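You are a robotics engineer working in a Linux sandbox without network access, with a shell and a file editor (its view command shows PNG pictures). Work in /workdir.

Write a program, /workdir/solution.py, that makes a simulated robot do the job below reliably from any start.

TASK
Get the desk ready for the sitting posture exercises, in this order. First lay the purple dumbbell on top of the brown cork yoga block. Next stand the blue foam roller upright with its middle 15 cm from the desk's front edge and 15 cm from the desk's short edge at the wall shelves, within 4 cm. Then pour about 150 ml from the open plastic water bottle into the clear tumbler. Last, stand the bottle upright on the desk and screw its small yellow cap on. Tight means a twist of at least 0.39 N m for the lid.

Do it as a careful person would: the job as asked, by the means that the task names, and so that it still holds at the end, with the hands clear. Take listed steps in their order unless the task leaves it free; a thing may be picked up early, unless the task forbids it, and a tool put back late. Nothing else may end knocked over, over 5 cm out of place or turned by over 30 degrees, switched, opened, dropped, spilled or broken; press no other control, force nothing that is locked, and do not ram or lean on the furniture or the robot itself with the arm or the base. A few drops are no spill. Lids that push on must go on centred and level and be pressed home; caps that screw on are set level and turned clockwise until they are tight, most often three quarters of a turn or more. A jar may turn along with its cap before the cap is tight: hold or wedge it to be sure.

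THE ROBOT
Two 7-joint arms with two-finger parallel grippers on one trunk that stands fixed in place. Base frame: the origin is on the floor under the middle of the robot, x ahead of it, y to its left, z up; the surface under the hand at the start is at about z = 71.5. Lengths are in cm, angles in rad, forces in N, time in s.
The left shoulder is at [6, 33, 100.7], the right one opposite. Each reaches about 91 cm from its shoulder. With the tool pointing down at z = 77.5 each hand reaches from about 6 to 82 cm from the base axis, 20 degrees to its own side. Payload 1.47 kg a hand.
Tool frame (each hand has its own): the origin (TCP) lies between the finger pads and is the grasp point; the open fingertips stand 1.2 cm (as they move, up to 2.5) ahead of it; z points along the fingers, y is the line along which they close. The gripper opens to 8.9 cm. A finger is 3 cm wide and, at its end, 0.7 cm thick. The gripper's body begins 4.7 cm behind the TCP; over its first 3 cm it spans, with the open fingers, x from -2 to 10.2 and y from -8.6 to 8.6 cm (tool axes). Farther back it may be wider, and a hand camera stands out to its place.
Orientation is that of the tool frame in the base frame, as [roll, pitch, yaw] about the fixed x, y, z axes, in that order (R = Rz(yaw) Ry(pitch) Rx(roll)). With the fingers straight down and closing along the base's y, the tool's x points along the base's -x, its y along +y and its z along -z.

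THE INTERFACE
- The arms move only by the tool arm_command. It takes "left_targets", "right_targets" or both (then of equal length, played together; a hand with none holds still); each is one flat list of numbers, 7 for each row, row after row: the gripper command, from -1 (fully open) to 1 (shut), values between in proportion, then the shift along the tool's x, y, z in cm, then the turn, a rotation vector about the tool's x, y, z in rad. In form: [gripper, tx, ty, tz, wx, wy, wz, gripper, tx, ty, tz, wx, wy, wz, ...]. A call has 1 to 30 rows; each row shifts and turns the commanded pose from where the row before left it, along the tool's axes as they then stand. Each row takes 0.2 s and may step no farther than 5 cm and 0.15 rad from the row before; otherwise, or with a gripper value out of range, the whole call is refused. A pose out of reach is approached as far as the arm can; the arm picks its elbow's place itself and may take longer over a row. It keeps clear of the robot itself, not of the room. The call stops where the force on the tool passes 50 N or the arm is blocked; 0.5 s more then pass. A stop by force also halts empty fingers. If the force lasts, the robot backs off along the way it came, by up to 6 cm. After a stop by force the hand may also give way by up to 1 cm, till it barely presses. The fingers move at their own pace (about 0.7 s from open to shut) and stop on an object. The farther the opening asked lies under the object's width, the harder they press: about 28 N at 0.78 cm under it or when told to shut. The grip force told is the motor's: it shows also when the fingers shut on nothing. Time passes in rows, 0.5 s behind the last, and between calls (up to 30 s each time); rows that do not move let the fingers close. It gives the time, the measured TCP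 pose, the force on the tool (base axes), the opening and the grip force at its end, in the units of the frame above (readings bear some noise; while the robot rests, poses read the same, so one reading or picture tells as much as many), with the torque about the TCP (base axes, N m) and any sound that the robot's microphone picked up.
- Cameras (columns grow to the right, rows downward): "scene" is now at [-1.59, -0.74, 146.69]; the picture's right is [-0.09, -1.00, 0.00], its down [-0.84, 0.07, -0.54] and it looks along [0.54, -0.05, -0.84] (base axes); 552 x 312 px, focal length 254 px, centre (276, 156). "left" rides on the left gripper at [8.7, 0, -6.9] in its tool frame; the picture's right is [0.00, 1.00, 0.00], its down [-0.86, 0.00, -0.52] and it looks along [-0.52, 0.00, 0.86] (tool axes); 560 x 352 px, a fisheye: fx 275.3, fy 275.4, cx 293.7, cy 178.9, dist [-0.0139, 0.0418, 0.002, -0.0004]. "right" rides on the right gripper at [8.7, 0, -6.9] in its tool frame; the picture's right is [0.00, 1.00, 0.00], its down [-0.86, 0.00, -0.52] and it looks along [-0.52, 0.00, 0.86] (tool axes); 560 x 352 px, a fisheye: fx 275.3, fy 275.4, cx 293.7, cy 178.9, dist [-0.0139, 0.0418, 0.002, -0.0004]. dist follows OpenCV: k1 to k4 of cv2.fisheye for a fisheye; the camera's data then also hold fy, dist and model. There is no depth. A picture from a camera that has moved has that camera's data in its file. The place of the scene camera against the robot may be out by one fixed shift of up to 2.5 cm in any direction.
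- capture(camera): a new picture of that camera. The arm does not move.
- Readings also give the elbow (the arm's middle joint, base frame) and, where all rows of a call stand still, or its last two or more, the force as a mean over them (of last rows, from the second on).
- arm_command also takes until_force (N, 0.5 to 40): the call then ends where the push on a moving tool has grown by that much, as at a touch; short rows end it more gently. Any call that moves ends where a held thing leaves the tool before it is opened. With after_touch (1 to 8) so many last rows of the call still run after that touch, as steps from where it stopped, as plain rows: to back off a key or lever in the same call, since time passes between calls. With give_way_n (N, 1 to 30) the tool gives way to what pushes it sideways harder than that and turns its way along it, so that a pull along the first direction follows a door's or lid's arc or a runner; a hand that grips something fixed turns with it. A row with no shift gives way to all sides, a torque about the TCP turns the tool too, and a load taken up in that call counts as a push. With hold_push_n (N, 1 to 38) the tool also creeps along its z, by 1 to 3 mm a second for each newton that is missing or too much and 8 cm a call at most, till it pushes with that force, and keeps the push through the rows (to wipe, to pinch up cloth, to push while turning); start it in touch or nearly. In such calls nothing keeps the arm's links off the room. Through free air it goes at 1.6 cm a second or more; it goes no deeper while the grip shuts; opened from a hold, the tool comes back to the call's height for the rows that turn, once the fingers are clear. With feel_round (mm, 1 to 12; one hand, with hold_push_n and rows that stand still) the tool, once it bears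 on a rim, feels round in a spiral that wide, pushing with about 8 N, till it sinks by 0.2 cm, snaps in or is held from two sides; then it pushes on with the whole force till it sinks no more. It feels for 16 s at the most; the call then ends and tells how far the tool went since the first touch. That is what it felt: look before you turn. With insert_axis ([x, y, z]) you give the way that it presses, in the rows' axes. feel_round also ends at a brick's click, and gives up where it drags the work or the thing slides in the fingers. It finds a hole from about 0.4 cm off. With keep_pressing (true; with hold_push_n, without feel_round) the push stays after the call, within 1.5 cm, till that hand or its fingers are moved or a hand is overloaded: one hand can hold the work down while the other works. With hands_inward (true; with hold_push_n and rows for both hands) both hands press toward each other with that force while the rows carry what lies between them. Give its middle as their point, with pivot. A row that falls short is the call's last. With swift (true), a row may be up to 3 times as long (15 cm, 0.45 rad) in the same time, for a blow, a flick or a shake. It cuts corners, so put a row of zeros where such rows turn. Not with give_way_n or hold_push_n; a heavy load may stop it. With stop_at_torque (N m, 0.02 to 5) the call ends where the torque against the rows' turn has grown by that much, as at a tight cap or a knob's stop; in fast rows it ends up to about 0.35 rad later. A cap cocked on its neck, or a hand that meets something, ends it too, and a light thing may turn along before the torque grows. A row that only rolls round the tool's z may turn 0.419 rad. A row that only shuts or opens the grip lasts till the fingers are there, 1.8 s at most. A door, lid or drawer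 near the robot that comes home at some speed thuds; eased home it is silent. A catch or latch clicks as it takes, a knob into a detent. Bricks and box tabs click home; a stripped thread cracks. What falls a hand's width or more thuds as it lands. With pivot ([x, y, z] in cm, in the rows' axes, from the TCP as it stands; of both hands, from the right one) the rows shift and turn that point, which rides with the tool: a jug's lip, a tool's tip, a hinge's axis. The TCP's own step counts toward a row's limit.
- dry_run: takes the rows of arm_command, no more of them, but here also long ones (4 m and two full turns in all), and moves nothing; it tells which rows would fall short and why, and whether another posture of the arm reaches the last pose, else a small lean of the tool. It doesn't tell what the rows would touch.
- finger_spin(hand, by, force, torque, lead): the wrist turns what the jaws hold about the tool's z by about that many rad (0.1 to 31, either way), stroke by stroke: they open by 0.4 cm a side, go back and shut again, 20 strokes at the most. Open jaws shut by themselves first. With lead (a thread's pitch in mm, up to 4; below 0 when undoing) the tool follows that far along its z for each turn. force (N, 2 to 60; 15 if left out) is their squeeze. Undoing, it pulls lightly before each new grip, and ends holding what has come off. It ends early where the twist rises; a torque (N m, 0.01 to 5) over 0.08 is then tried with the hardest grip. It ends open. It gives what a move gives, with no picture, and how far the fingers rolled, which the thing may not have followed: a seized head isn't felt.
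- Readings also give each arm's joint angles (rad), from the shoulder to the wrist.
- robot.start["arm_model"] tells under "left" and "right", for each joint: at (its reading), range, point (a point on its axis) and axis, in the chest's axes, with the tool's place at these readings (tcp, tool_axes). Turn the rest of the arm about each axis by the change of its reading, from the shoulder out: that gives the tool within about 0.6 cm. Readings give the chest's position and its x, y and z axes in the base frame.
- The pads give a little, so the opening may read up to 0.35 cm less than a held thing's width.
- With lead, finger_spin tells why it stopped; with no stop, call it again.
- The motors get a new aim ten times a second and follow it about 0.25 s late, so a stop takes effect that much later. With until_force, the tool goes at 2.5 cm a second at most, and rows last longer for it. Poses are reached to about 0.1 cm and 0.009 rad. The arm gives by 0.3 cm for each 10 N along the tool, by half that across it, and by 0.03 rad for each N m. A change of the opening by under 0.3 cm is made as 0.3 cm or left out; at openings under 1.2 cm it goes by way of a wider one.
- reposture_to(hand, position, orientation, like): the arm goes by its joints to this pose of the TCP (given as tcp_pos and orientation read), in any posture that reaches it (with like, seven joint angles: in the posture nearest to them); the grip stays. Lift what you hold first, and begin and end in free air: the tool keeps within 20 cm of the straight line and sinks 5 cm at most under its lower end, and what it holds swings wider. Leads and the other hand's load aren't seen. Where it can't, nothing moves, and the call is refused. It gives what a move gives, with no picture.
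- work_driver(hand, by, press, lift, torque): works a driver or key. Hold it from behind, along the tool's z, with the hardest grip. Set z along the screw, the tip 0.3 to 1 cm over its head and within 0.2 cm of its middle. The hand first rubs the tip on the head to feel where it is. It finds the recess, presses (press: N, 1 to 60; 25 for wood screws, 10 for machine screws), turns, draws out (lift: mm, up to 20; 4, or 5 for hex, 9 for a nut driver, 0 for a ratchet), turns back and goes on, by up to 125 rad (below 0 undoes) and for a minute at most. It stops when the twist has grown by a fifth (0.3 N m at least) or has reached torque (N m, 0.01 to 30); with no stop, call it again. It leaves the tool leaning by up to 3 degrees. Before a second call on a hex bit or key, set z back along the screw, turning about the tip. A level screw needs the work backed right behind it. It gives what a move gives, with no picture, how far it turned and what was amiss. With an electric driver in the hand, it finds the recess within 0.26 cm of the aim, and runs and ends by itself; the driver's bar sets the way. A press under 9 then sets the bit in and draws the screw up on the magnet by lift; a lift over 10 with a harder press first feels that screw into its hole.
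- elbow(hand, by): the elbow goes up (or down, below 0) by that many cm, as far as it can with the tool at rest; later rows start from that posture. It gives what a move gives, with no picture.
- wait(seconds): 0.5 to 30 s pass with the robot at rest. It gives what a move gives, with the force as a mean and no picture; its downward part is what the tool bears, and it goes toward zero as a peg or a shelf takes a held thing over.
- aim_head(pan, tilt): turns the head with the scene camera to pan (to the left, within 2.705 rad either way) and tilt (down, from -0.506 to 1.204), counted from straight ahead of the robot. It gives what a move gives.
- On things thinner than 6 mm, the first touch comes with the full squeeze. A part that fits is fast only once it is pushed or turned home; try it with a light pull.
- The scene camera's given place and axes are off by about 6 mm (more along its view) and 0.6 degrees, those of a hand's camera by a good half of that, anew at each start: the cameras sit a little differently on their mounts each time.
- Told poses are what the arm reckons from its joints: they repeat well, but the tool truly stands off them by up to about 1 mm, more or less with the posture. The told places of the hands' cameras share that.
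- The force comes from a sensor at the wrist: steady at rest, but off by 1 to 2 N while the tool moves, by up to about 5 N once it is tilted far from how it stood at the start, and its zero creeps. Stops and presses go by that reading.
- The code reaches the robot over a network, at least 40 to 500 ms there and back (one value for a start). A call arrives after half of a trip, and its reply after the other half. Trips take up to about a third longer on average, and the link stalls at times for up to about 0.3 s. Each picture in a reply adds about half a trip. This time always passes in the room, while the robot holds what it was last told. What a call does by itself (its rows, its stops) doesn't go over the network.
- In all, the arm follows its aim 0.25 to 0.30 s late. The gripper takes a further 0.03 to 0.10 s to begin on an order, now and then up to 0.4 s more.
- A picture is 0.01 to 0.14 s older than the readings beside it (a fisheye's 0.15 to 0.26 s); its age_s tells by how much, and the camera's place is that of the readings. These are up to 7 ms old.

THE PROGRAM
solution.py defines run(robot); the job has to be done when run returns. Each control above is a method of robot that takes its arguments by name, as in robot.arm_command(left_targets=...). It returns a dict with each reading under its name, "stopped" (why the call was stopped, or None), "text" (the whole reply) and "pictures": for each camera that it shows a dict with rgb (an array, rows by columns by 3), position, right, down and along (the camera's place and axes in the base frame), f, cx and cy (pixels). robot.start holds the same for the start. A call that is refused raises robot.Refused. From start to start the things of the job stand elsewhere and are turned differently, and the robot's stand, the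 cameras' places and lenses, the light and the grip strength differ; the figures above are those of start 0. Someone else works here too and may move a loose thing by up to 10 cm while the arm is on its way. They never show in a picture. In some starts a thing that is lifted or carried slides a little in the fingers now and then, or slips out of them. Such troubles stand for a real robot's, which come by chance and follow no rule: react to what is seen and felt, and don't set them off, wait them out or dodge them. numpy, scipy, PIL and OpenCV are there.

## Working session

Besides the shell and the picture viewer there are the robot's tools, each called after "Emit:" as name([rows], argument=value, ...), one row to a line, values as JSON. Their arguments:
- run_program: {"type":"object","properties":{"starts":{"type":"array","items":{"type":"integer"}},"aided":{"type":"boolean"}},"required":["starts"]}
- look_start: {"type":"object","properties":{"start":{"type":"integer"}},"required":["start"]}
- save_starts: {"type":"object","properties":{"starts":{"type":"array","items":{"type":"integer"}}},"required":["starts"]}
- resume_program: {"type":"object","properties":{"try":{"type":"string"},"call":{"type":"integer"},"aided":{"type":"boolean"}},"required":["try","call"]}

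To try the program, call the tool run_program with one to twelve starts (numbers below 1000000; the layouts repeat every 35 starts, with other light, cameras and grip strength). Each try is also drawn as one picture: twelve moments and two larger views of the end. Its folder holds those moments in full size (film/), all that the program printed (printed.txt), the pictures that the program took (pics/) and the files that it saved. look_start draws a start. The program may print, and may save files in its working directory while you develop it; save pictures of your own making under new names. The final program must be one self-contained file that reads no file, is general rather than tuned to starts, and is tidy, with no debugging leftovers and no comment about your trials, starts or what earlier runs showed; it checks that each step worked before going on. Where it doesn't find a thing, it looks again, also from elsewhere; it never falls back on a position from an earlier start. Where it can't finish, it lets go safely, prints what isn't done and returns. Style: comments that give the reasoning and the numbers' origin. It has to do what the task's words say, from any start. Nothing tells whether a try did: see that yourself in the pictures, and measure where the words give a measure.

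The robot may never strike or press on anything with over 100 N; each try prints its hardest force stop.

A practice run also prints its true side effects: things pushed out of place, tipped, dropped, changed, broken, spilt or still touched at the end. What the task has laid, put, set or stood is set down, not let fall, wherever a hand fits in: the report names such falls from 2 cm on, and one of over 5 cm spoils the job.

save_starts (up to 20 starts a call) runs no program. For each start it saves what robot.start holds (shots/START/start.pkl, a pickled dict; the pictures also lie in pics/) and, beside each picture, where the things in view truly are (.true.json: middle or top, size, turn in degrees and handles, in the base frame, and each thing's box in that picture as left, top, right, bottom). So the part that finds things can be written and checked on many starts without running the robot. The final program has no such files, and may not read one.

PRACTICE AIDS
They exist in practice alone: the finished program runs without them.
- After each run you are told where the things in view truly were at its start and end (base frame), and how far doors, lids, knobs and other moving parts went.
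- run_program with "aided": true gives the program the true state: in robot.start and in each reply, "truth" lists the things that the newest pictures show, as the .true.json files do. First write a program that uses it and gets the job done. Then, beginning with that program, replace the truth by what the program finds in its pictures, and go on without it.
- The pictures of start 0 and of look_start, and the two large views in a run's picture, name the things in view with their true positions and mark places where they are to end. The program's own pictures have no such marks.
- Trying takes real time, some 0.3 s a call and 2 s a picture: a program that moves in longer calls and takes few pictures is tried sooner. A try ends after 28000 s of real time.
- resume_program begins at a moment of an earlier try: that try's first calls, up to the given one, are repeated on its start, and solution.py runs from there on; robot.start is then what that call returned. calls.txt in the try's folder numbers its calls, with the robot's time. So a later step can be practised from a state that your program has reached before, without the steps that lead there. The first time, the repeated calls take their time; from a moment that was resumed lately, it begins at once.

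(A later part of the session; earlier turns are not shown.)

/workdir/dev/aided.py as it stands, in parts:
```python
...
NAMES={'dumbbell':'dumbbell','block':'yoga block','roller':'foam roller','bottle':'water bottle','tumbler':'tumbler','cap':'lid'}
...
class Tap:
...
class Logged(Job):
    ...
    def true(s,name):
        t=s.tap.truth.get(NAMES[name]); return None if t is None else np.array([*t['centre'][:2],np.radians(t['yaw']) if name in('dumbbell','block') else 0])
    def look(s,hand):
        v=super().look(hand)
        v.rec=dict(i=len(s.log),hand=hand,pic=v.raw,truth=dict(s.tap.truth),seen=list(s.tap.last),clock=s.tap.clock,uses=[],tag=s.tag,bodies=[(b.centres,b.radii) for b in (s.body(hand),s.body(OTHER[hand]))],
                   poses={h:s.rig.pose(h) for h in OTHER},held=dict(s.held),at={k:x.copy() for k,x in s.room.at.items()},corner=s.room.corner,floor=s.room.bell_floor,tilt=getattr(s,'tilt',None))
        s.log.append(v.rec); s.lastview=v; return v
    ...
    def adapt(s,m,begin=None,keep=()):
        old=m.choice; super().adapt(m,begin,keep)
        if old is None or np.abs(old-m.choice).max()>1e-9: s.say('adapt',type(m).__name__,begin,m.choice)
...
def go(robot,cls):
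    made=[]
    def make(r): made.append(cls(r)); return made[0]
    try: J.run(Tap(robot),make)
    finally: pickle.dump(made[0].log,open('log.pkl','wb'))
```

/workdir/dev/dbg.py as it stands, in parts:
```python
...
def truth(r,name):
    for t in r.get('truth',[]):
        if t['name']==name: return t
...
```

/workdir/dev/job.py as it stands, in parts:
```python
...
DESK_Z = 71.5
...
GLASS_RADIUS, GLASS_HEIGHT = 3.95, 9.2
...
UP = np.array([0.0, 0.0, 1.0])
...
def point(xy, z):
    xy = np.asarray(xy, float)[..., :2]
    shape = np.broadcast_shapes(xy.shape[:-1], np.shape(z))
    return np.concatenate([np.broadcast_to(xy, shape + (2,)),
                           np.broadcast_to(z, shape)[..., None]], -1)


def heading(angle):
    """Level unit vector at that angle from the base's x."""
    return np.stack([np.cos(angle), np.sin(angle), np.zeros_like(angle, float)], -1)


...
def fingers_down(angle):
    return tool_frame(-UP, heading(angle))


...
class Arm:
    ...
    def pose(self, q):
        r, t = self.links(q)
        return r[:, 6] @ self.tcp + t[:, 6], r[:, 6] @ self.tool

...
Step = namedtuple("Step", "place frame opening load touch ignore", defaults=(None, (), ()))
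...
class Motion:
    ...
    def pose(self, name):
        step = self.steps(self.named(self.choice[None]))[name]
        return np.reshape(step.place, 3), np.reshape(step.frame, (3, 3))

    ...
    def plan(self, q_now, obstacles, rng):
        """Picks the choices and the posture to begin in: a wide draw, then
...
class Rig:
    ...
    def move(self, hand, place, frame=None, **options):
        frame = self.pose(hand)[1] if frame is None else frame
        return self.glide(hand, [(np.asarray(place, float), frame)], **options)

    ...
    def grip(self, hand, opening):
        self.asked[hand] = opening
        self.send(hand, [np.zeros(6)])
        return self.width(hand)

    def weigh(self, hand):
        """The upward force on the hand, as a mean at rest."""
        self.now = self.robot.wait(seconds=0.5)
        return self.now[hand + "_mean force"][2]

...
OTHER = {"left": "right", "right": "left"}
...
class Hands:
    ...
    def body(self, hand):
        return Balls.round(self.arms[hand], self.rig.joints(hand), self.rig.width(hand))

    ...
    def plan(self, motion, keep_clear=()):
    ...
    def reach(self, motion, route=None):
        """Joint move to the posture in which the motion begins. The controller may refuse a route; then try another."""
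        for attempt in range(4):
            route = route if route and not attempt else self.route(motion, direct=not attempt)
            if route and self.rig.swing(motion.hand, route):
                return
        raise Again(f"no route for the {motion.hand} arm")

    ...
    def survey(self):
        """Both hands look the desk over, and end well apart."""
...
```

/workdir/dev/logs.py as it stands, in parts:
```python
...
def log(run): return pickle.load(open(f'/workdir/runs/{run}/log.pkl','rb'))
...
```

```bash
cd /workdir; sed -n 330,610p src/70_job.py; cat dev/aided.py; cat dev/build.py; cat dev/ed.py
```

```text
        finally:
            place, frame = self.rig.pose(hand)
            self.room.at["dumbbell"] = point(place, np.arctan2(sign * frame[1, 0], sign * frame[0, 0]))

    def faces_rolled(self):
        """By how many faces of its heads the dumbbell has rolled since it was
        first seen, as it does when it slips out of the fingers. The print on
        its ends tells; that on one end is upside down to that on the other."""
        room = self.room
        near_end = -1 if np.cos(room.at["dumbbell"][2]) > 0 else 1
        for end, hand in [(end, hand) for end in (near_end, near_end, -near_end) for hand in ("left", "right")]:
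            def face():
                outward = end * heading(room.at["dumbbell"][2])
                return point(room.at["dumbbell"], room.bell_floor + BELL_FLATS / 2) + BELL_LENGTH / 2 * outward, outward

            facing, other = np.arctan2(*face()[1][1::-1]), self.body(OTHER[hand])
            watch = Watch(self.arms[hand], room, face()[0][None], other, (0.55, 0.85), (17, 25),
                          bearing=(facing - 0.5, facing + 0.5))
            try:
                self.reach(self.plan(watch, [other]))
                view = self.look(hand)
                ink = print_on_dumbbell(view, *face()) if self.spot("dumbbell", view) < 3.0 else None
            except Again:
                continue
            if ink is not None:
                ink = ink[::end, ::end]
                self.first_print = ink if self.first_print is None else self.first_print
                return end * sixths_between(self.first_print, ink)
        return 0

    def roll_dumbbell(self, faces):
        """One face back toward the one it lay on. Tells whether there was a way."""
        points = ring(point(self.room.at["dumbbell"], DESK_Z + 3), 6, 4)
        for ways in ([-np.sign(faces)] if abs(faces) < 3 else [1, -1], [0]):
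            try:
                motion = self.prepare([RollDumbbell(arm, self.room, way) for arm in self.arms.values() for way in ways],
                                      points, "grasp", distance=(45, 80))
                break
            except Again:
                continue
        else:
            return False
        hand = motion.hand
        self.take(motion, "dumbbell")
        with self.following_dumbbell(hand):
            self.carry(motion, "up", "via", "over", step=1.5, stride=8.0)
            if not self.lower(hand, motion.pose("down")[0][2], 6):
                raise Again("the dumbbell did not meet the desk")
        self.room.bell_floor = DESK_Z
        self.spot("dumbbell", self.let_go(hand))
        return True

    def dumbbell_is_on_block(self):
        """The middles of both heads lie at least 1.5 cm inside the block's top."""
        at, block = self.room.at["dumbbell"], self.room.solid("block")
        heads = point(at, 0.0) + np.outer((-1, 1), heading(at[2])) * (BELL_LENGTH - BELL_HEAD_LENGTH) / 2
        inside = block.half[:2] - np.abs((heads - block.centre) @ block.frame)[:, :2]
        return self.room.bell_floor > DESK_Z and inside.min() > 1.5

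    def stand_roller(self):
        if self.roller_is_in_place():
            return
        room = self.room
        over_goal = ring(point(room.roller_goal(), DESK_Z + ROLLER_HEIGHT + 4), 9, 6)
        motion = self.prepare([StandRoller(self.arms["left"], room)], over_goal, "over", slope=(0.1, 1.0), distance=(45, 85))
        self.take(motion, "roller")
        self.carry(motion, "up", "via", "over", step=1.0, stride=4.0)
        if not self.lower("left", motion.pose("down")[0][2], 4):
            raise Again("the roller did not meet the desk")
        room.at["roller"] = point(room.roller_goal(), 0.0)
        self.spot("roller", self.let_go("left"))
        if not self.roller_is_in_place():
            raise Again("the roller is off its place")

    def roller_is_in_place(self):
        """With 1 cm to spare for the cameras' error."""
        return norm(self.room.at["roller"][:2] - self.room.roller_goal()) < ROLLER_TOLERANCE - 1

    def pour(self):
        if self.ml > POUR_ML - 15:
            return
        room = self.room
        glass = np.vstack([ring(point(room.at["tumbler"], DESK_Z + z), 3.5, 6) for z in (4, GLASS_HEIGHT)])
        motion = self.prepare([Pour(arm, room) for arm in self.arms.values()], glass, "beside",
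                              slope=(0.45, 0.8), distance=(28, 50))
        hand = motion.hand
        if self.spot("tumbler", self.look(OTHER[hand])) > 3.0:
            raise Again("the tumbler has been moved")
        self.take(motion, "bottle")
        self.carry(motion, "up", step=1.0)
        # The empty bottle weighs about 0.2 N, 100 ml of water 0.98 N.
        fill = (self.weight(hand) - 0.2) / 0.0098
        self.watch_tumbler(motion)
        self.adapt(motion, "via", motion.in_hand)
        self.carry(motion, "via", "beside", step=2.0, stride=5.0, meanwhile=lambda: self.watch_tumbler(motion))
        try:
            for tilt in (0.0, 0.6, 1.0):     # the fullest bottle begins to run at 1.2 rad
                motion.mouth = BOTTLE_HEIGHT - motion.height - self.slid
                self.tilt_to(motion, tilt)
                self.check_grip(hand)
                self.watch_tumbler(motion)
            self.meter(motion, fill)
        finally:
            self.tilt_to(motion, 0.0)
        self.stand_bottle(hand)

    def tilt_to(self, motion, tilt):
        count = int(abs(tilt - self.tilt) / 0.12) + 1
        poses = [motion.at_tilt(t) for t in np.linspace(self.tilt, tilt, count + 1)[1:]]
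        self.tilt = min(self.tilt, tilt)
        stopped = self.rig.glide(motion.hand, poses, step=2.0, spin=0.07, ease=False)
        if stopped:
            raise Again(stopped)
        self.tilt = tilt

    def watch_tumbler(self, motion):
        view = self.look(OTHER[motion.hand])
        if self.moved("tumbler", view):
            raise Again("the tumbler has been moved")
        return view

    def poured(self, motion):
        self.ml = max(self.ml, water_in_tumbler(self.watch_tumbler(motion), self.room.at["tumbler"]))
        return self.ml

    def meter(self, motion, fill):
        """Tilts a little further whenever the water runs too slowly, and back
        once what has run and what is still to come make the amount."""
        # The weight tells the fill to 30 ml, so this tilt is short of the first drop.
        tilt, ml = tilt_for(fill + 45), self.ml
        for _ in range(4):
            for _ in range(45):
                clock = self.rig.now["clock"]
                self.tilt_to(motion, tilt)
                before, ml = ml, self.poured(motion)
                flow = (ml - before) / (self.rig.now["clock"] - clock)
                self.note(tilt, ml, flow)  # DEV
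                # Water runs about 0.07 rad later than its level reaches the lip. Never pour blind.
                if not ml and tilt > tilt_for(fill - 100) + 0.1:
                    raise Trouble("no water shows in the tumbler")
                if ml + POUR_LAG * flow > POUR_ML - 3:
                    break
                if flow < np.interp(POUR_ML - ml, (10, 60), (4, 16)):
                    tilt = min(tilt + np.interp(POUR_ML - ml, (10, 60), (0.008, 0.02)), motion.steepest)
            self.tilt_to(motion, tilt - 0.25)
            self.rig.weigh(motion.hand)
            ml = self.poured(motion)
            self.note(tilt, ml, None)  # DEV
            if ml > POUR_ML - 10:
                return
            tilt -= 0.02
        raise Trouble(f"only {ml:.0f} ml came out of the bottle")

    def stand_bottle(self, hand):
        motion = StandBottle(self.arms[hand], self.room, self.rig.pose(hand))
        self.adapt(motion)
        self.carry(motion, "via", "over", step=2.0, stride=6.0)
        if not self.lower(hand, motion.pose("down")[0][2], 3.5):
            raise Again("the bottle did not meet the desk")
        self.room.at["bottle"] = point(motion.spot(motion.named(motion.choice[None]))[0], 0.0)
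        self.let_go(hand)

    def plan_hold_and_cap(self):
        """One hand keeps the bottle from turning, clear of the other one's way down to the cap."""
        column = Balls(np.float32([point(self.room.at["cap"], DESK_Z + z) for z in range(6, 40, 4)]), np.full(9, 7, np.float32))
        plans = []
        for hand in ("left", "right") * 3:
            hold, cap = HoldBottle(self.arms[hand], self.room), PutCapOn(self.arms[OTHER[hand]], self.room)
            hold.plan(self.rig.joints(hand), self.around_parked(hand, column), self.rng)
            if hold.gap > hold.least_gap:
                holder = Balls.round(hold.arm, hold.last_posture(), 2 * BOTTLE_RADIUS)
                cap.plan(self.rig.joints(cap.hand), {**self.room.obstacles(), "other arm": holder}, self.rng)
                if min(hold.gap, cap.gap) > 0.6:
                    return hold, cap
                if cap.gap > cap.least_gap:
                    plans.append((hold, cap))
        return min(plans, key=lambda plan: plan[0].cost + plan[1].cost, default=(None, None))

    def screw_cap_on(self):
        room = self.room
        round_cap = ring(point(room.at["cap"], DESK_Z + 1), 3, 4)
        hold, motion = self.plan_hold_and_cap()
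        if hold is None:
            lift = self.prepare([LiftBottle(arm, room) for arm in self.arms.values()], round_cap, "grasp")
            self.take(lift, "bottle")
            self.carry(lift, "up", step=1.0)
            self.stand_bottle(lift.hand)
            raise Again("the bottle had to be stood where both hands have room")
        self.prepare([hold], round_cap, "grasp")
        self.take(hold, "bottle")
        self.reach(motion)
        self.take(motion, "cap")
        self.carry(motion, "up")
        try:
            if not any(self.seat_cap(motion) and self.tighten(motion.hand) for _ in range(4)):
                raise Again("the cap does not go onto the neck")
        except Again:
            self.carry(motion, "over", "up")
            raise
        room.at.pop("cap")
        views = [self.let_go(motion.hand), self.let_go(hold.hand), self.look(motion.hand)]
        if not any(cap_is_on(view, room.at["bottle"]) for view in views):
            raise Trouble("the cap does not show on the bottle")

    def seat_cap(self, motion):
        """Sets the held cap on the neck. Tells whether it went down over the lip."""
        rig, hand = self.rig, motion.hand
        for _ in range(3):
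            self.carry(motion, "over")
            view = self.look(hand)
            if self.spot("bottle", view) < 0.6:
                break
        # The fingers centre the cap, so what shows of an offset along their line is the camera's error.
        seat, frame = motion.pose("down")
        seat = seat - find_held_cap(view, *rig.pose(hand)) * frame[:, 1]
        # The cap may have slid in the fingers: a first touch, 0.8 cm aside, finds the lip's height.
        rig.move(hand, seat + 0.8 * frame[:, 1] + (CAP_SINK + 1.2) * UP, frame, step=1.5)
        if not self.lower(hand, seat[2] + CAP_SINK, 3):
            return False
        lip = rig.pose(hand)[0][2]
        self.note_seat(hand, "lip", seat)  # DEV
        rig.glide(hand, [(rig.pose(hand)[0] + 0.6 * UP, frame), (point(seat, lip + 0.6), frame)], step=0.5)
        self.note_seat(hand, "above", seat)  # DEV
        self.lower(hand, lip - CAP_SINK, 4)
        self.note_seat(hand, "lowered", seat)  # DEV
        if rig.pose(hand)[0][2] > lip - CAP_SINK / 2:
            rig.send(hand, [np.zeros(6)] * 3, hold_push_n=8, feel_round=6)
            self.note_seat(hand, "felt", seat)  # DEV
        return rig.pose(hand)[0][2] < lip - CAP_SINK / 2

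    def tighten(self, hand):
        """A cap that is tight after less than half a turn is cocked: it is undone, to be set on anew."""
        turned = 0.0
        for _ in range(3):
            angle, tight = self.rig.screw(hand, 12.0, CAP_TORQUE)
            turned += angle
            print("screw", angle, tight, self.rig.now["stopped"])  # DEV
            if tight:
                break
        else:
            raise Trouble("the cap does not get tight")
        if turned < np.pi:
            self.rig.screw(hand, -turned - 1.0, 2 * CAP_TORQUE)
            self.rig.grip(hand, 0.0)
        return turned >= np.pi

    def attempt(self, step, needs):
        """Does a step, afresh after each mishap."""
        for _ in range(5):
            for name in self.stale.intersection(needs):
                self.seek(name)
            try:
                return step()
            except Again as mishap:
                print(f"{step.__name__}: {mishap}; trying again")
                self.free_hands()
                self.survey()
        raise Trouble("five attempts failed")


def run(robot, job=Job):
    job = job(robot)
    steps = [("the dumbbell is not on the block", job.lay_dumbbell, FINDERS),
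             ("the roller is not in its place", job.stand_roller, ("roller",)),
             ("the water is not poured", job.pour, ("bottle", "tumbler", "cap")),
             ("the cap is not screwed on", job.screw_cap_on, ("bottle", "cap"))]
    try:
        job.survey()
        while steps:
            job.attempt(*steps[0][1:])
            steps.pop(0)
    except (Trouble, Again, robot.Refused) as trouble:
        job.free_hands()
        print(f"Stopped: {trouble}. Not done: " + "; ".join(step[0] for step in steps) + ".")
    else:
        print("The job is done.")
"""Practice harness: logs every picture with the truth; optionally takes positions from the truth."""
import sys,pickle,time; sys.path.insert(0,'/workdir/dev')
import job as J; from job import *
np.set_printoptions(precision=2,suppress=True,linewidth=170)
NAMES={'dumbbell':'dumbbell','block':'yoga block','roller':'foam roller','bottle':'water bottle','tumbler':'tumbler','cap':'lid'}
def say(*a):
    with open('say.txt','a') as f: print(*a,file=f)
J.print=lambda *a:(say('PRINT',*a),print(*a))
WEIGH=True; DEPTH=False
class Tap:
    def __init__(s,robot): s._r=robot; s.truth={}; s.last={}; s.clock=0; s.note(robot.start)
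    def note(s,r):
        if r.get('truth'): s.last={t['name']:t for t in r['truth']}; s.truth.update(s.last)
        s.clock=r.get('clock',s.clock)
    def __getattr__(s,k):
        v=getattr(s._r,k)
        if k in('start','Refused'): return v
        def f(**a):
            try: r=v(**a)
            except s._r.Refused as e: say('REFUSED',k,e); raise
            s.note(r)
            if r.get('stopped'): say(f'   [{s.clock:.0f}]',k,r['stopped'][:90])
            return r
        return f
class Logged(Job):
    def __init__(s,robot):
        super().__init__(robot); s.tap=robot; s.log=[]; s.tag=''
    def say(s,*a): say(f'[{s.tap.clock:.0f}]',*a)
    def true(s,name):
        t=s.tap.truth.get(NAMES[name]); return None if t is None else np.array([*t['centre'][:2],np.radians(t['yaw']) if name in('dumbbell','block') else 0])
    def look(s,hand):
        v=super().look(hand)
        v.rec=dict(i=len(s.log),hand=hand,pic=v.raw,truth=dict(s.tap.truth),seen=list(s.tap.last),clock=s.tap.clock,uses=[],tag=s.tag,bodies=[(b.centres,b.radii) for b in (s.body(hand),s.body(OTHER[hand]))],
                   poses={h:s.rig.pose(h) for h in OTHER},held=dict(s.held),at={k:x.copy() for k,x in s.room.at.items()},corner=s.room.corner,floor=s.room.bell_floor,tilt=getattr(s,'tilt',None))
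        s.log.append(v.rec); s.lastview=v; return v
    def note(s,tilt,ml,flow):
        lv=s.lastview.level; s.say('tilt %.1f ml %.0f'%(np.degrees(tilt),ml),'flow',None if flow is None else round(flow,1),'level',np.array(lv),'#',s.lastview.rec['i'])
    def poured(s,m):
        ml=super().poured(m); s.lastview.rec['uses'].append('level'); return ml
    def note_seat(s,hand,what,seat):
        d=''
        if s.tap.truth and what!='lip':
            s.look(hand).rec['uses'].append('x '+what); t=s.tap.truth; d=np.array(t['lid']['centre'])-[*t['water bottle']['centre'][:2],0]; p,f=s.rig.pose(hand)
            d=('cap-bottle',(d*(1,1,0))@f,'z',d[2],'in hand',(t['lid']['centre']-p)@f,'tilts',t['lid']['tilt'],t['water bottle']['tilt'])
        s.say('seat',what,'z %.2f'%(s.rig.pose(hand)[0][2]-seat[2]),*d)
    def moved(s,name,view):
        view.rec['uses'].append(name); r=super().moved(name,view); tr=s.true(name)
        if r is not False or tr is not None and norm(tr[:2]-s.room.at[name][:2])>1.5: s.say('moved?',name,r,view.rec['i'],s.room.at[name],tr)
        return r
    def check_grip(s,hand):
        try: super().check_grip(hand)
        finally:
            if s.held[hand].name=='bottle':
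                s.lastview.rec['uses'].append('label')
                if abs(s.slid-getattr(s,'slid0',0))>0.12: s.say('slid',round(s.slid,2),s.lastview.rec['i']); s.slid0=s.slid
    def weight(s,hand):
        w=super().weight(hand); d=''
        if DEPTH and s.held[hand].name=='dumbbell':
            s.look(hand); p,f=s.rig.pose(hand); d=(s.tap.truth['dumbbell']['centre']-p)@f
        s.say('weight',round(w,2),'width',s.rig.width(hand),d); return w
    def many_weights(s,hand):
        w=[]
        for k in range(10): s.rig.shift(hand,0.3*UP*(-1)**k); w.append(s.rig.weigh(hand))
        return np.array(w)
    def tilt_to(s,m,tilt,**k):
        was=s.tilt; r=super().tilt_to(m,tilt,**k)
        if tilt==0 and WEIGH: w=s.many_weights(m.hand); s.say('WEIGHED',round(s.ml),'%.3f %.2f'%(w.mean(),w.std()))
        return r
    def adapt(s,m,begin=None,keep=()):
        old=m.choice; super().adapt(m,begin,keep)
        if old is None or np.abs(old-m.choice).max()>1e-9: s.say('adapt',type(m).__name__,begin,m.choice)
    def prepare(s,*a,**k):
        m=super().prepare(*a,**k); s.say('prepared',type(m).__name__,m.hand,'cost %.1f gap %.1f'%(m.cost,m.gap),m.choice); return m
    def take(s,m,name):
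        super().take(m,name); s.say('took',name,'width',s.rig.width(m.hand),'unloaded',s.held[m.hand].unloaded,*(('label',round(s.label.first,2),round(s.lastview.band.max(),2)) if name=='bottle' else ()))
    def lower(s,hand,z,force):
        r=super().lower(hand,z,force); s.say('lowered to',round(s.rig.pose(hand)[0][2]-z,2)); return r
    def attempt(s,step,needs):
        s.tag=step.__name__; s.say('==',s.tag); return super().attempt(step,needs)
    def sight(s,name,views,near=None):
        for v in views: v.rec['uses'].append(name)
        ok=super().sight(name,views,near); tr=s.true(name); ids=[v.rec['i'] for v in views]
        if tr is not None and near is not None and norm(tr[:2]-near[:2])>2: s.say('MOVED',name,near,tr)
        if not ok: s.say('NOT FOUND',name,ids); return s.net(name,tr)
        at=s.room.at[name]
        if tr is not None:
            e=np.r_[at[:2]-tr[:2],np.degrees(wrap(at[2]-tr[2],np.pi))]
            if norm(e[:2])>(1.5 if name=='block' else 1.0) or abs(e[2])>8: s.say('WRONG',name,ids,e); s.net(name,tr)
        elif near is None or norm(at[:2]-near[:2])>1.0: s.say('saw',name,at,ids)
        return ok
    def net(s,name,tr): return False
    def faces_rolled(s):
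        k=super().faces_rolled(); s.lastview.rec['uses'].append('print'); t=s.tap.truth.get('dumbbell')
        s.say('faces rolled',k,'true tilt',t and t['tilt'],'#',s.lastview.rec['i'],'' if s.first_print is not None else 'NO PRINT'); return k
class Aided(Logged):
    """The truth steps in only where perception fails."""
    def net(s,name,at):
        if at is None: s.say('no truth',name); return False
        old=s.room.at.get(name,at)[2]; s.room.at[name]=np.array([at[0],at[1],old+wrap(at[2]-old,np.pi)])
        if name=='dumbbell': s.room.bell_floor=DESK_Z+(7.5 if s.tap.truth['dumbbell']['centre'][2]>79 else 0)
        return True
_init=View.__init__
def _keep(v,p,b): _init(v,p,b); v.raw={k:x for k,x in p.items()}
View.__init__=_keep
def go(robot,cls):
    made=[]
    def make(r): made.append(cls(r)); return made[0]
    try: J.run(Tap(robot),make)
    finally: pickle.dump(made[0].log,open('log.pkl','wb'))
import glob,sys
def build(skip=()):
    return '\n\n'.join(open(f).read() for f in sorted(glob.glob('/workdir/src/*.py')) if not any(k in f for k in skip))
if __name__=='__main__':
    open(sys.argv[1] if len(sys.argv)>1 else '/workdir/dev/job.py','w').write(build())
def sub(f,a,b,n=1):
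    f='/workdir/'+f; s=open(f).read(); assert s.count(a)==n,(f,a,s.count(a)); open(f,'w').write(s.replace(a,b))
def between(f,a,b,new):
    f='/workdir/'+f; s=open(f).read(); i=s.index(a); j=s.index(b,i) if b else len(s); open(f,'w').write(s[:i]+new+s[j:])
```

```bash
cd /workdir; cat dev/pt.py dev/logs.py dev/pics.py dev/sy.sh dev/base.py; ls; ls runs 2>/dev/null | tail -30; cat solution.py
```

```text
"""Perception against the truth in logged runs: pt.py PATTERN [names]"""
from logs import *; import time
def room_for(rec,corner):
    r=Room(); r.corner=corner; r.at={k:v.copy() for k,v in rec['at'].items()}; r.bell_floor=rec['floor']; return r
def one(run,names):
    L=log(run); top=L[3]['truth']['desk']['top']; corner=np.array((top[0]-42.5,top[1]+75)); out=[]
    def test(n,views,room,near,tag):
        t=time.time(); at=FINDERS[n](views,room,near); q=None
        if n in('bottle','tumbler'): q=find_ring.best
        tr=true(views[-1].rec,n)
        if tr is None: tr=next((true(x,n) for x in L if true(x,n) is not None),np.zeros(3))
        e=None if at is None else np.r_[at[:2]-tr[:2],np.degrees(wrap(at[2]-tr[2],np.pi))]
        out.append((n,tag,run,views[-1].rec['i'],e,q,time.time()-t)); return at
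    V=[view(x) for x in L[:4]]
    if 'corner' in names:
        t=time.time(); c=find_desk_corner(V); out.append(('corner','survey',run,3,None if c is None else np.r_[c-corner,0],None,time.time()-t))
    room=Room(); room.corner=corner
    for n in FINDERS:
        if n in names:
            at=test(n,V,room,None,'survey')
        if true(L[3],n) is not None: room.at[n]=true(L[3],n)
    for rec in L[4:]:
        for n in set(rec['uses'])&set(FINDERS)&set(names):
            test(n,[view(rec)],room_for(rec,corner),rec['at'].get(n),rec['tag'][:6]+' '+rec['hand'][0])
    return out
if __name__=='__main__':
    from multiprocessing import Pool
    names=sys.argv[2].split(',') if len(sys.argv)>2 and sys.argv[2]!='all' else ['corner',*FINDERS]
    cv2.setNumThreads(1)
    with Pool(2) as p: R=sum(p.starmap(one,[(r,names) for r in runs(sys.argv[1])]),[])
    for key in sorted({(r[0],r[1]) for r in R}):
        rs=[r for r in R if (r[0],r[1])==key]; ok=[r for r in rs if r[4] is not None]
        E=np.array([r[4] for r in ok]).reshape(-1,3); d=norm(E[:,:2]); qs=[r[5] for r in ok if r[5] is not None]
        print(key,len(rs),'none',len(rs)-len(ok),*(('med %.2f max %.2f yaw %.1f'%(np.median(d),d.max(),np.abs(E[:,2]).max()),) if len(ok) else ()),'q',np.percentile(qs,[0,10,50]) if qs else '','t %.1f'%max(r[6] for r in rs))
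        for r in rs:
            if r[4] is None or norm(r[4][:2])>(1.0 if key[0]!='block' else 1.5) or abs(r[4][2])>6: print('      ',r[2],r[3],r[4],r[5])
import sys,pickle,glob; sys.path.insert(0,'/workdir/dev')
from job import *; from mont import mont
np.set_printoptions(precision=2,suppress=True,linewidth=170)
NAMES={'dumbbell':'dumbbell','block':'yoga block','roller':'foam roller','bottle':'water bottle','tumbler':'tumbler','cap':'lid'}
def log(run): return pickle.load(open(f'/workdir/runs/{run}/log.pkl','rb'))
def runs(pat='*'): return sorted(f.split('/')[-2] for f in glob.glob(f'/workdir/runs/{pat}/log.pkl'))
def view(rec):
    v=View(rec['pic'],[Balls(*b) for b in rec['bodies']]); v.rec=rec; v.rgb=rec['pic']['rgb']; return v
def true(rec,name):
    t=rec['truth'].get(NAMES[name]); return None if t is None else np.array([*t['centre'][:2],np.radians(t['yaw']) if name in('dumbbell','block') else 0])
if __name__=='__main__':
    L=log(sys.argv[1]); sel=eval(sys.argv[2]) if len(sys.argv)>2 else range(len(L)); sc=float(sys.argv[3]) if len(sys.argv)>3 else 0.6
    sel=[i for i in sel if i<len(L)]
    mont([L[i]['pic']['rgb'][...,::-1].copy() for i in sel],max(1,int(1700/(560*sc))),'/workdir/tmp/a.png',sc,[f"{i} {L[i]['hand'][0]} {','.join(L[i]['uses'])[:25]} t{L[i]['clock']:.0f}" for i in sel])
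"""python3 dev/pics.py scale run:i,j run:k ..."""
import sys; sys.path.insert(0,'/workdir/dev')
from logs import *
sc=float(sys.argv[1]); ims=[];tags=[]
for a in sys.argv[2:]:
    r,ids=a.split(':'); L=log(r)
    for i in eval('['+ids+']'): ims.append(L[i]['pic']['rgb'][...,::-1].copy()); tags.append(f"{r[4:]} {i} {L[i]['hand'][0]} {','.join(L[i]['uses'])[:20]}")
mont(ims,max(1,int(1700/(560*sc))),'/workdir/tmp/a.png',sc,tags)
#!/bin/bash
# condensed say.txt
for r in "$@"; do echo "##### $r"; grep -v -E '^\[[0-9]+\] (tilt|weight)|changed by as much|twist at the wrist rose to the torque asked for$' /workdir/runs/$r/say.txt | cut -c1-150; done
import numpy as np, cv2
from scipy.spatial.transform import Rotation as Rot
def rot(v): return Rot.from_rotvec(v).as_matrix()
def rotvec(R): return Rot.from_matrix(R).as_rotvec()
def unit(v): v=np.asarray(v,float); return v/np.linalg.norm(v)
def frame(z,x):
    z=unit(z); x=np.asarray(x,float); x=unit(x-z*(x@z)); return np.column_stack([x,np.cross(z,x),z])
def down(yaw): return frame([0,0,-1],[np.cos(yaw),np.sin(yaw),0])
class Cam:
    def __init__(s,p):
        s.rgb=p.get('rgb'); s.pos=np.array(p['position'],float)
        s.R=np.array([p['right'],p['down'],p['along']],float)
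        s.f=np.array([p['f'],p.get('fy',p['f'])]); s.c=np.array([p['cx'],p['cy']]); s.k=p.get('dist') if p.get('model')=='fisheye' else None
    def px(s,P):
        c=(np.asarray(P,float)-s.pos)@s.R.T
        if s.k is None: return c[...,:2]/np.maximum(c[...,2:],1e-3)*s.f+s.c
        r=np.maximum(np.hypot(c[...,0],c[...,1]),1e-9); t=np.arctan2(r,c[...,2]); t2=t*t; k=s.k
        d=t*(1+t2*(k[0]+t2*(k[1]+t2*(k[2]+t2*k[3]))))
        return c[...,:2]*(d/r)[...,None]*s.f+s.c
    def ray(s,uv):
        m=(np.asarray(uv,float)-s.c)/s.f
        if s.k is None: c=np.concatenate([m,np.ones_like(m[...,:1])],-1)
        else:
            d=np.maximum(np.hypot(m[...,0],m[...,1]),1e-9); t=d.copy(); k=s.k
            for _ in range(8):
                t2=t*t; t=t-(t*(1+t2*(k[0]+t2*(k[1]+t2*(k[2]+t2*k[3]))))-d)/(1+t2*(3*k[0]+t2*(5*k[1]+t2*(7*k[2]+9*t2*k[3]))))
            c=np.concatenate([m*(np.sin(t)/d)[...,None],np.cos(t)[...,None]],-1)
        w=c@s.R; return w/np.linalg.norm(w,axis=-1,keepdims=True)
    def onz(s,uv,z):
        w=s.ray(uv); return s.pos+w*((z-s.pos[2])/w[...,2:])
class Kin:
    def __init__(s,m,chest):
        s.q0=np.array(m['at']); s.pt=np.array(m['point'])+chest; s.ax=np.array([unit(a) for a in m['axis']])
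        s.rng=np.array(m['range']); s.tcp=np.array(m['tcp'])+chest; s.R=np.array(m['tool_axes']).T
    def links(s,q):
        R=np.eye(3); t=np.zeros(3); out=[]
        for i in range(7):
            Ri=rot(s.ax[i]*(q[i]-s.q0[i])); t=t+R@(s.pt[i]-Ri@s.pt[i]); R=R@Ri; out.append((R,t))
        return out
    def fk(s,q):
        R,t=s.links(q)[-1]; return R@s.tcp+t,R@s.R
class Bot:
    def __init__(s,robot):
        s.robot=robot; s.r=robot.start; s.grip={'left':-1,'right':-1}
    def pose(s,h): return np.array(s.r[h+'_tcp_pos']),Rot.from_euler('xyz',s.r[h+'_orientation']).as_matrix()
    def q(s,h): return np.array(s.r[h+'_joint angles'])
    def rows(s,p0,R0,p,R,g,step=4.0,turn=0.12):
        w=rotvec(R0.T@R); n=max(1,int(np.ceil(max(np.linalg.norm(p-p0)/step,np.linalg.norm(w)/turn))))
        return [[g,*((R0@rot(w*i/n)).T@(p-p0)/n),*(w/n)] for i in range(n)]
    def move(s,h,p,R=None,step=4.0,turn=0.12,**kw):
        p0,R0=s.pose(h); R=R0 if R is None else R
        rows=s.rows(p0,R0,np.array(p,float),R,s.grip[h],step,turn)
        for i in range(0,len(rows),30):
            s.r=s.robot.arm_command(**{h+'_targets':[float(x) for r in rows[i:i+30] for x in r]},**kw)
            if s.r['stopped']: print('stopped',s.r['stopped']); break
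        return s.r
    def width(s,h,w,n=1):
        s.grip[h]=float(np.clip(1-2*w/8.9,-1,1)); s.r=s.robot.arm_command(**{h+'_targets':[s.grip[h],0,0,0,0,0,0]*n}); return s.r
    def cam(s,c): return Cam(s.robot.capture(camera=c)['pictures'][c])
dev
pics
runs
shots
solution.py
src
start0
tmp
010_start16
011_start16
012_start2
013_start2
014_start0
014_start3
015_start0
015_start3
016_start0
016_start3
017_start0
017_start3
018_start0
018_start31
018_start7
019_start0
020_start0
021_start0
022_start0
023_start7
024_start0
024_start7
025_start1
025_start10
025_start11
025_start2
025_start4
025_start5
025_start6
025_start9
import sys; sys.path.insert(0,'/workdir/dev')
import aided
def run(robot): aided.go(robot,aided.Logged)
```

```bash
cd /workdir/dev; python3 -c "
from logs import *
L=log('025_start9')
for k,v in L[-1]['truth'].items(): print(k,v)
"; grep -h -E 'tilt|WEIGH|weight|took bottle' ../runs/025_start9/say.txt | tail -50; ls ../runs/025_start9; tail -5 ../runs/025_start9/calls.txt; cat ../runs/025_start9/printed.txt | tail
```

```text
dumbbell {'name': 'dumbbell', 'centre': [79.7, 32.6, 81.6], 'size': [16.8, 5.8, 5.2], 'yaw': -167.0, 'tilt': 0, 'foot_top_z': [79.0, 84.2], 'handles': [[79.7, 32.6, 81.6]]}
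yoga block {'name': 'yoga block', 'centre': [78.8, 32.1, 75.2], 'size': [22.8, 12.0, 7.5], 'yaw': 179.0, 'tilt': 0, 'foot_top_z': [71.5, 79.0]}
foam roller {'name': 'foam roller', 'centre': [43.3, 29.7, 86.5], 'size': [13.8, 13.8, 30.0], 'yaw': -69.0, 'tilt': 0, 'foot_top_z': [71.5, 101.5]}
desk {'name': 'desk', 'top': [71.5, -30.0, 71.5], 'size': [146.0, 82.0], 'yaw': -90.0}
water bottle {'name': 'water bottle', 'centre': [46.8, -19.7, 82.1], 'size': [6.4, 6.4, 21.3], 'yaw': -126.0, 'tilt': 0, 'foot_top_z': [71.5, 92.8]}
tumbler {'name': 'tumbler', 'centre': [33.9, -43.1, 76.1], 'size': [8.0, 7.8, 9.2], 'yaw': 129.0, 'tilt': 0, 'foot_top_z': [71.5, 80.7]}
start key {'name': 'start key', 'centre': [60.7, -19.5, 75.1], 'handles': [[60.7, -19.5, 75.4]], 'moves': 'slides', 'axis': [0.0, 0.0, -1.0], 'now': -0.0, 'shut_open': [0.0, 0.2]}
hourglass {'name': 'hourglass', 'centre': [73.5, -25.5, 77.7], 'size': [5.6, 5.6, 12.5], 'yaw': -90.0, 'tilt': 0, 'foot_top_z': [71.5, 84.0]}
timer dial {'name': 'timer dial', 'centre': [62.5, -11.5, 75.9], 'handles': [[62.5, -11.5, 76.0]], 'moves': 'turns', 'axis': [0.0, 0.0, -1.0], 'pivot': [62.5, -11.5, 75.0], 'now': 0.0, 'shut_open': [0.0, 270.0]}
stretch timer {'name': 'stretch timer', 'centre': [62.0, -15.0, 73.3], 'size': [15.0, 9.0, 3.6], 'yaw': -90.0, 'tilt': 0, 'foot_top_z': [71.5, 75.1]}
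face cloth {'name': 'face cloth', 'centre': [71.1, -47.1, 71.8], 'corners': [[85.7, -62.3, 71.8], [85.9, -32.1, 71.8], [55.6, -31.3, 71.8], [55.3, -61.5, 71.8]], 'top_z': 72.0, 'own_corners': [[55.6, -31.3, 71.8], [55.3, -61.5, 71.8], [85.7, -62.3, 71.8], [85.9, -32.1, 71.8]], 'lies_open': 1.0}
lid {'name': 'lid', 'centre': [46.8, -19.7, 92.5], 'size': [3.2, 3.2, 1.3], 'yaw': -8.0, 'tilt': 0, 'foot_top_z': [91.9, 93.2]}
massage ball {'name': 'massage ball', 'centre': [66.0, 12.0, 75.2], 'size': [6.3, 6.3, 6.3], 'yaw': -90.0, 'tilt': 0, 'foot_top_z': [72.1, 78.4]}
ball tray {'name': 'ball tray', 'centre': [66.0, 8.0, 73.0], 'size': [18.0, 11.0, 3.0], 'yaw': -90.0, 'tilt': 0, 'foot_top_z': [71.5, 74.5]}
resistance tube grip {'name': 'resistance tube grip', 'centre': [74.8, 14.6, 72.8], 'size': [11.8, 2.6, 2.6], 'yaw': -90.0, 'tilt': 0, 'foot_top_z': [71.5, 74.1]}
resistance tube {'name': 'resistance tube', 'centre': [83.8, 0.7, 72.1], 'corners': [[92.2, -12.8, 72.0], [85.9, 19.6, 72.0], [81.7, 19.6, 72.0], [75.4, -12.8, 72.0]], 'top_z': 72.8}
water jug {'name': 'water jug', 'centre': [103.0, -15.0, 82.0], 'size': [17.5, 11.9, 21.0], 'yaw': -80.0, 'tilt': 0, 'foot_top_z': [71.5, 92.5], 'handles': [[104.4, -22.9, 84.9]]}
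left pedal {'name': 'left pedal', 'centre': [72.0, -73.8, 89.6], 'moves': 'turns', 'axis': [0.0, -1.0, 0.0], 'pivot': [72.0, -73.8, 89.9], 'now': -0.0, 'shut_open': [0.0, 360.0]}
sponge {'name': 'sponge', 'centre': [91.0, -34.0, 73.1], 'corners': [[94.6, -38.0, 71.8], [93.3, -29.1, 71.8], [87.4, -30.0, 73.2], [88.7, -38.9, 74.4]], 'top_z': 74.7}
[22] faces rolled 0 true tilt 0 # 4 
[62] weight 9.91 width 2.85 
[68] weight 9.76 width 2.85 
[74] weight 9.54 width 2.85 
[122] weight 5.82 width 1.95 
[125] weight 5.79 width 1.95 
[128] weight 5.95 width 1.95 
[131] weight 5.92 width 1.95 
[200] took bottle width 6.05 unloaded -0.05 label 6.1 0.19
[204] weight 4.32 width 6.05 
[244] WEIGHED 0 -4.043 0.11
[254] tilt 70.3 ml 0 flow 0.0 level [2.34 0.  ] # 41
[255] tilt 71.4 ml 0 flow 0.0 level [2.5 0. ] # 42
[257] tilt 72.6 ml 0 flow 0.0 level [1.62 0.01] # 43
[258] tilt 73.7 ml 0 flow 0.0 level [1.58 0.01] # 44
[260] tilt 74.9 ml 0 flow 0.0 level [1.62 0.01] # 45
[261] tilt 76.0 ml 0 flow 0.0 level [1.66 0.01] # 46
[263] tilt 77.2 ml 0 flow 0.0 level [2.34 0.01] # 47
[264] tilt 78.3 ml 0 flow 0.0 level [1.5 0. ] # 48
[266] tilt 79.4 ml 0 flow 0.0 level [1.62 0.01] # 49
[267] tilt 80.6 ml 0 flow 0.0 level [1.54 0.01] # 50
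[269] tilt 81.7 ml 0 flow 0.0 level [2.5  0.01] # 51
[270] tilt 82.9 ml 0 flow 0.0 level [2.06 0.02] # 52
[272] tilt 84.0 ml 51 flow 34.0 level [2.46 0.03] # 53
[273] tilt 84.0 ml 51 flow 0.0 level [3.22 0.01] # 54
[275] tilt 85.2 ml 87 flow 23.8 level [3.34 0.04] # 55
[276] tilt 85.2 ml 114 flow 18.4 level [4.02 0.03] # 56
[278] tilt 85.2 ml 117 flow 2.2 level [4.1  0.04] # 57
[279] tilt 85.9 ml 124 flow 4.3 level [4.26 0.04] # 58
[280] tilt 86.6 ml 124 flow 0.0 level [4.7  0.02] # 59
[282] tilt 87.3 ml 150 flow 17.3 level [4.9  0.03] # 60
[286] tilt 87.3 ml 158 flow None level [5.1  0.04] # 61
[315] WEIGHED 158 -2.796 0.17
[369] took bottle width 6.08 unloaded -0.22 label 6.2 0.26
[412] seat above z 1.24 cap-bottle [ 0.14  0.14 -0.  ] z 94.1 in hand [-0.07  0.03  1.9 ] tilts 0 0
[415] seat lowered z 0.63 cap-bottle [ 0.14  0.14 -0.  ] z 93.4 in hand [-0.07 -0.02  1.99] tilts 0 0
[420] seat felt z 0.00 cap-bottle [0. 0. 0.] z 92.8 in hand [-0.11  0.    1.96] tilts 0 0
calls.txt
film
film.png
log.pkl
pics
printed.txt
say.txt
solution.py
276 445.3 s arm_command
277 447.8 s arm_command
278 448.1 s capture
279 450.4 s arm_command
280 450.7 s capture
screw 3.91 True the twist at the wrist rose to the torque asked for
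The job is done.
```

```bash
cd /workdir; python3 dev/build.py; cat > dev/weigh_glass.py <<'E'
import sys; sys.path.insert(0,'/workdir/dev')
import aided; from aided import *
class TopGrip(Motion):
    spans={"yaw":(-np.pi,np.pi)}
    def steps(s,c):
        p=point(s.room.at['tumbler'],DESK_Z+GLASS_HEIGHT-1.2)+0*heading(c['yaw']); f=fingers_down(c['yaw'])
        return {"hover":Step(p+22*UP,f,8.9),"near":Step(p+6*UP,f,8.9),"grasp":Step(p,f,8.9,None,(),('tumbler',))}
def run(robot):
    tap=Tap(robot); j=Logged(tap)
    for h in OTHER: j.look(h)
    tap.capture(camera='scene')
    if 'desk' not in tap.truth or 'tumbler' not in tap.truth: j.survey()
    top=tap.truth['desk']['top']; j.room.corner=np.array((top[0]-42.5,top[1]+75))
    for n in NAMES:
        if j.true(n) is not None and not (n=='cap' and tap.truth['lid']['centre'][2]>80): j.room.at[n]=j.true(n)
    j.room.bell_floor=tap.truth['dumbbell']['foot_top_z'][0] if 'dumbbell' in tap.truth else DESK_Z
    print(j.room.at)
    best=None
    for h in OTHER:
        try:
            m=j.plan(TopGrip(j.arms[h],j.room),[j.body(OTHER[h])])
            if best is None or m.cost<best.cost: best=m
        except Again: pass
    m=best; h=m.hand; j.rig.grip(h,8.9); j.reach(m); j.adapt(m); j.go(m,'hover','near'); j.go(m,'grasp',step=1.0,until_force=5)
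    p=j.rig.pose(h)[0]
    def ws(z):
        w=[]
        for k in range(6): j.rig.move(h,p+(z+0.3*(k%2))*UP); w.append(j.rig.weigh(h))
        return np.mean(w),np.std(w)
    A=[ws(0.0)];B=[]
    for k in range(7):
        j.rig.move(h,p); j.rig.grip(h,7.0); B.append(ws(1.2)); j.rig.move(h,p-0.3*UP,step=0.25,ease=False,until_force=4); j.rig.grip(h,8.9); A.append(ws(0.0))
    A=np.array(A);B=np.array(B); d=(A[1:,0]+A[:-1,0])/2-B[:,0]
    print('A',A.T,'B',B.T,'weight',d,'mean %.3f +- %.3f'%(d.mean(),d.std()/6**.5))
E
cat > solution.py <<'E'
import sys; sys.path.insert(0,'/workdir/dev')
from weigh_glass import run
E
for r in 025_start1 025_start9 025_start2; do tail -1 runs/$r/calls.txt; grep WEIGHED runs/$r/say.txt; done
```

```text
285 532.0 s capture
[329] WEIGHED 0 -2.685 0.13
[398] WEIGHED 147 -1.249 0.18
280 450.7 s capture
[244] WEIGHED 0 -4.043 0.11
[315] WEIGHED 158 -2.796 0.17
323 582.9 s capture
[369] WEIGHED 0 -5.044 0.18
[430] WEIGHED 143 -3.831 0.17
```

Emit:
resume_program(try="025_start9", call=280, aided=true)

```text
start 9: the program ran to its end; ended at 718 s after 215 calls; force stops 0; side effects: none; picture: runs/026_start9/film.png
truly, at the start (base frame, cm): dumbbell middle [50.6, -2.4, 74.1], turned 1.0 degrees; yoga block middle [78.8, 32.1, 75.2], turned 179.0 degrees; foam roller middle [43.7, 20.3, 86.5], turned -80.0 degrees; desk top [71.5, -30.0, 71.5], turned -90.0 degrees; water bottle middle [46.6, -14.0, 82.1], turned -97.0 degrees; tumbler middle [33.9, -43.1, 76.1], turned 129.0 degrees; start key middle [60.7, -19.5, 75.1], slid to -0.0 (shut 0.0, open 0.2); hourglass middle [73.5, -25.5, 77.7], turned -90.0 degrees; timer dial middle [62.5, -11.5, 75.9], turned to 0.0 degrees (shut 0.0, open 270.0); stretch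 timer middle [62.0, -15.0, 73.3], turned -90.0 degrees; face cloth middle [71.1, -47.1, 71.8], its own corners [[55.6, -31.3, 71.8], [55.3, -61.5, 71.8], [85.7, -62.3, 71.8], [85.9, -32.1, 71.8]], 100% lying open; lid middle [34.0, -5.0, 72.1], turned -90.0 degrees
truly, at the end (base frame, cm): dumbbell middle [79.7, 32.6, 81.6], turned -167.0 degrees; yoga block middle [78.8, 32.1, 75.2], turned 179.0 degrees; foam roller middle [43.3, 29.7, 86.5], turned -69.0 degrees; desk top [71.5, -30.0, 71.5], turned -90.0 degrees; water bottle middle [46.8, -19.7, 82.1], turned -126.0 degrees; tumbler middle [33.9, -43.1, 76.1], turned 129.0 degrees; lid middle [46.8, -19.7, 92.5], turned -8.0 degrees; timer dial middle [62.5, -11.5, 75.9], turned to 0.0 degrees (shut 0.0, open 270.0); start key middle [60.7, -19.5, 75.1], slid to -0.0 (shut 0.0, open 0.2); stretch timer middle [62.0, -15.0, 73.3], turned -90.0 degrees; massage ball middle [66.0, 4.0, 75.2], turned -90.0 degrees; face cloth middle [71.1, -47.1, 71.8], its own corners [[55.6, -31.3, 71.8], [55.3, -61.5, 71.8], [85.7, -62.3, 71.8], [85.9, -32.1, 71.8]], 100% lying open; massage ball middle [66.0, 12.0, 75.2], turned -90.0 degrees; ball tray middle [66.0, 8.0, 73.0], turned -90.0 degrees; hourglass middle [73.5, -25.5, 77.7], turned -90.0 degrees
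truly, parts that move: start key slides from 0 (shut) to 2 (open) mm: -0 at the start, -0 to -0 on the way, -0 at the end; timer dial turns from 0 (shut) to 270 (open) degrees: 0 at the start, 0 to 0 on the way, 0 at the end; left pedal turns from 0 (shut) to 360 (open) degrees: -0 at the start, -0 to -0 on the way, -0 at the end
{'dumbbell': array([79.7 , 32.6 , -2.91]), 'block': array([78.8 , 32.1 ,  3.12]), 'roller': array([43.3, 29.7,  0. ]), 'bottle': array([ 46.8, -19.7,   0. ]), 'tumbler': array([ 33.9, -43.1,   0. ])}
A [[-0.1  -0.27 -0.25 -0.32 -0.43 -0.37 -0.34 -0.31]
 [ 0.05  0.05  0.04  0.06  0.12  0.08  0.09  0.06]] B [[-4.36 -4.3  -4.39 -4.46 -4.55 -4.62 -4.42]
 [ 0.05  0.08  0.09  0.09  0.05  0.07  0.06]] weight [4.18 4.04 4.11 4.09 4.15 4.27 4.1 ] mean 4.133 +- 0.028
```

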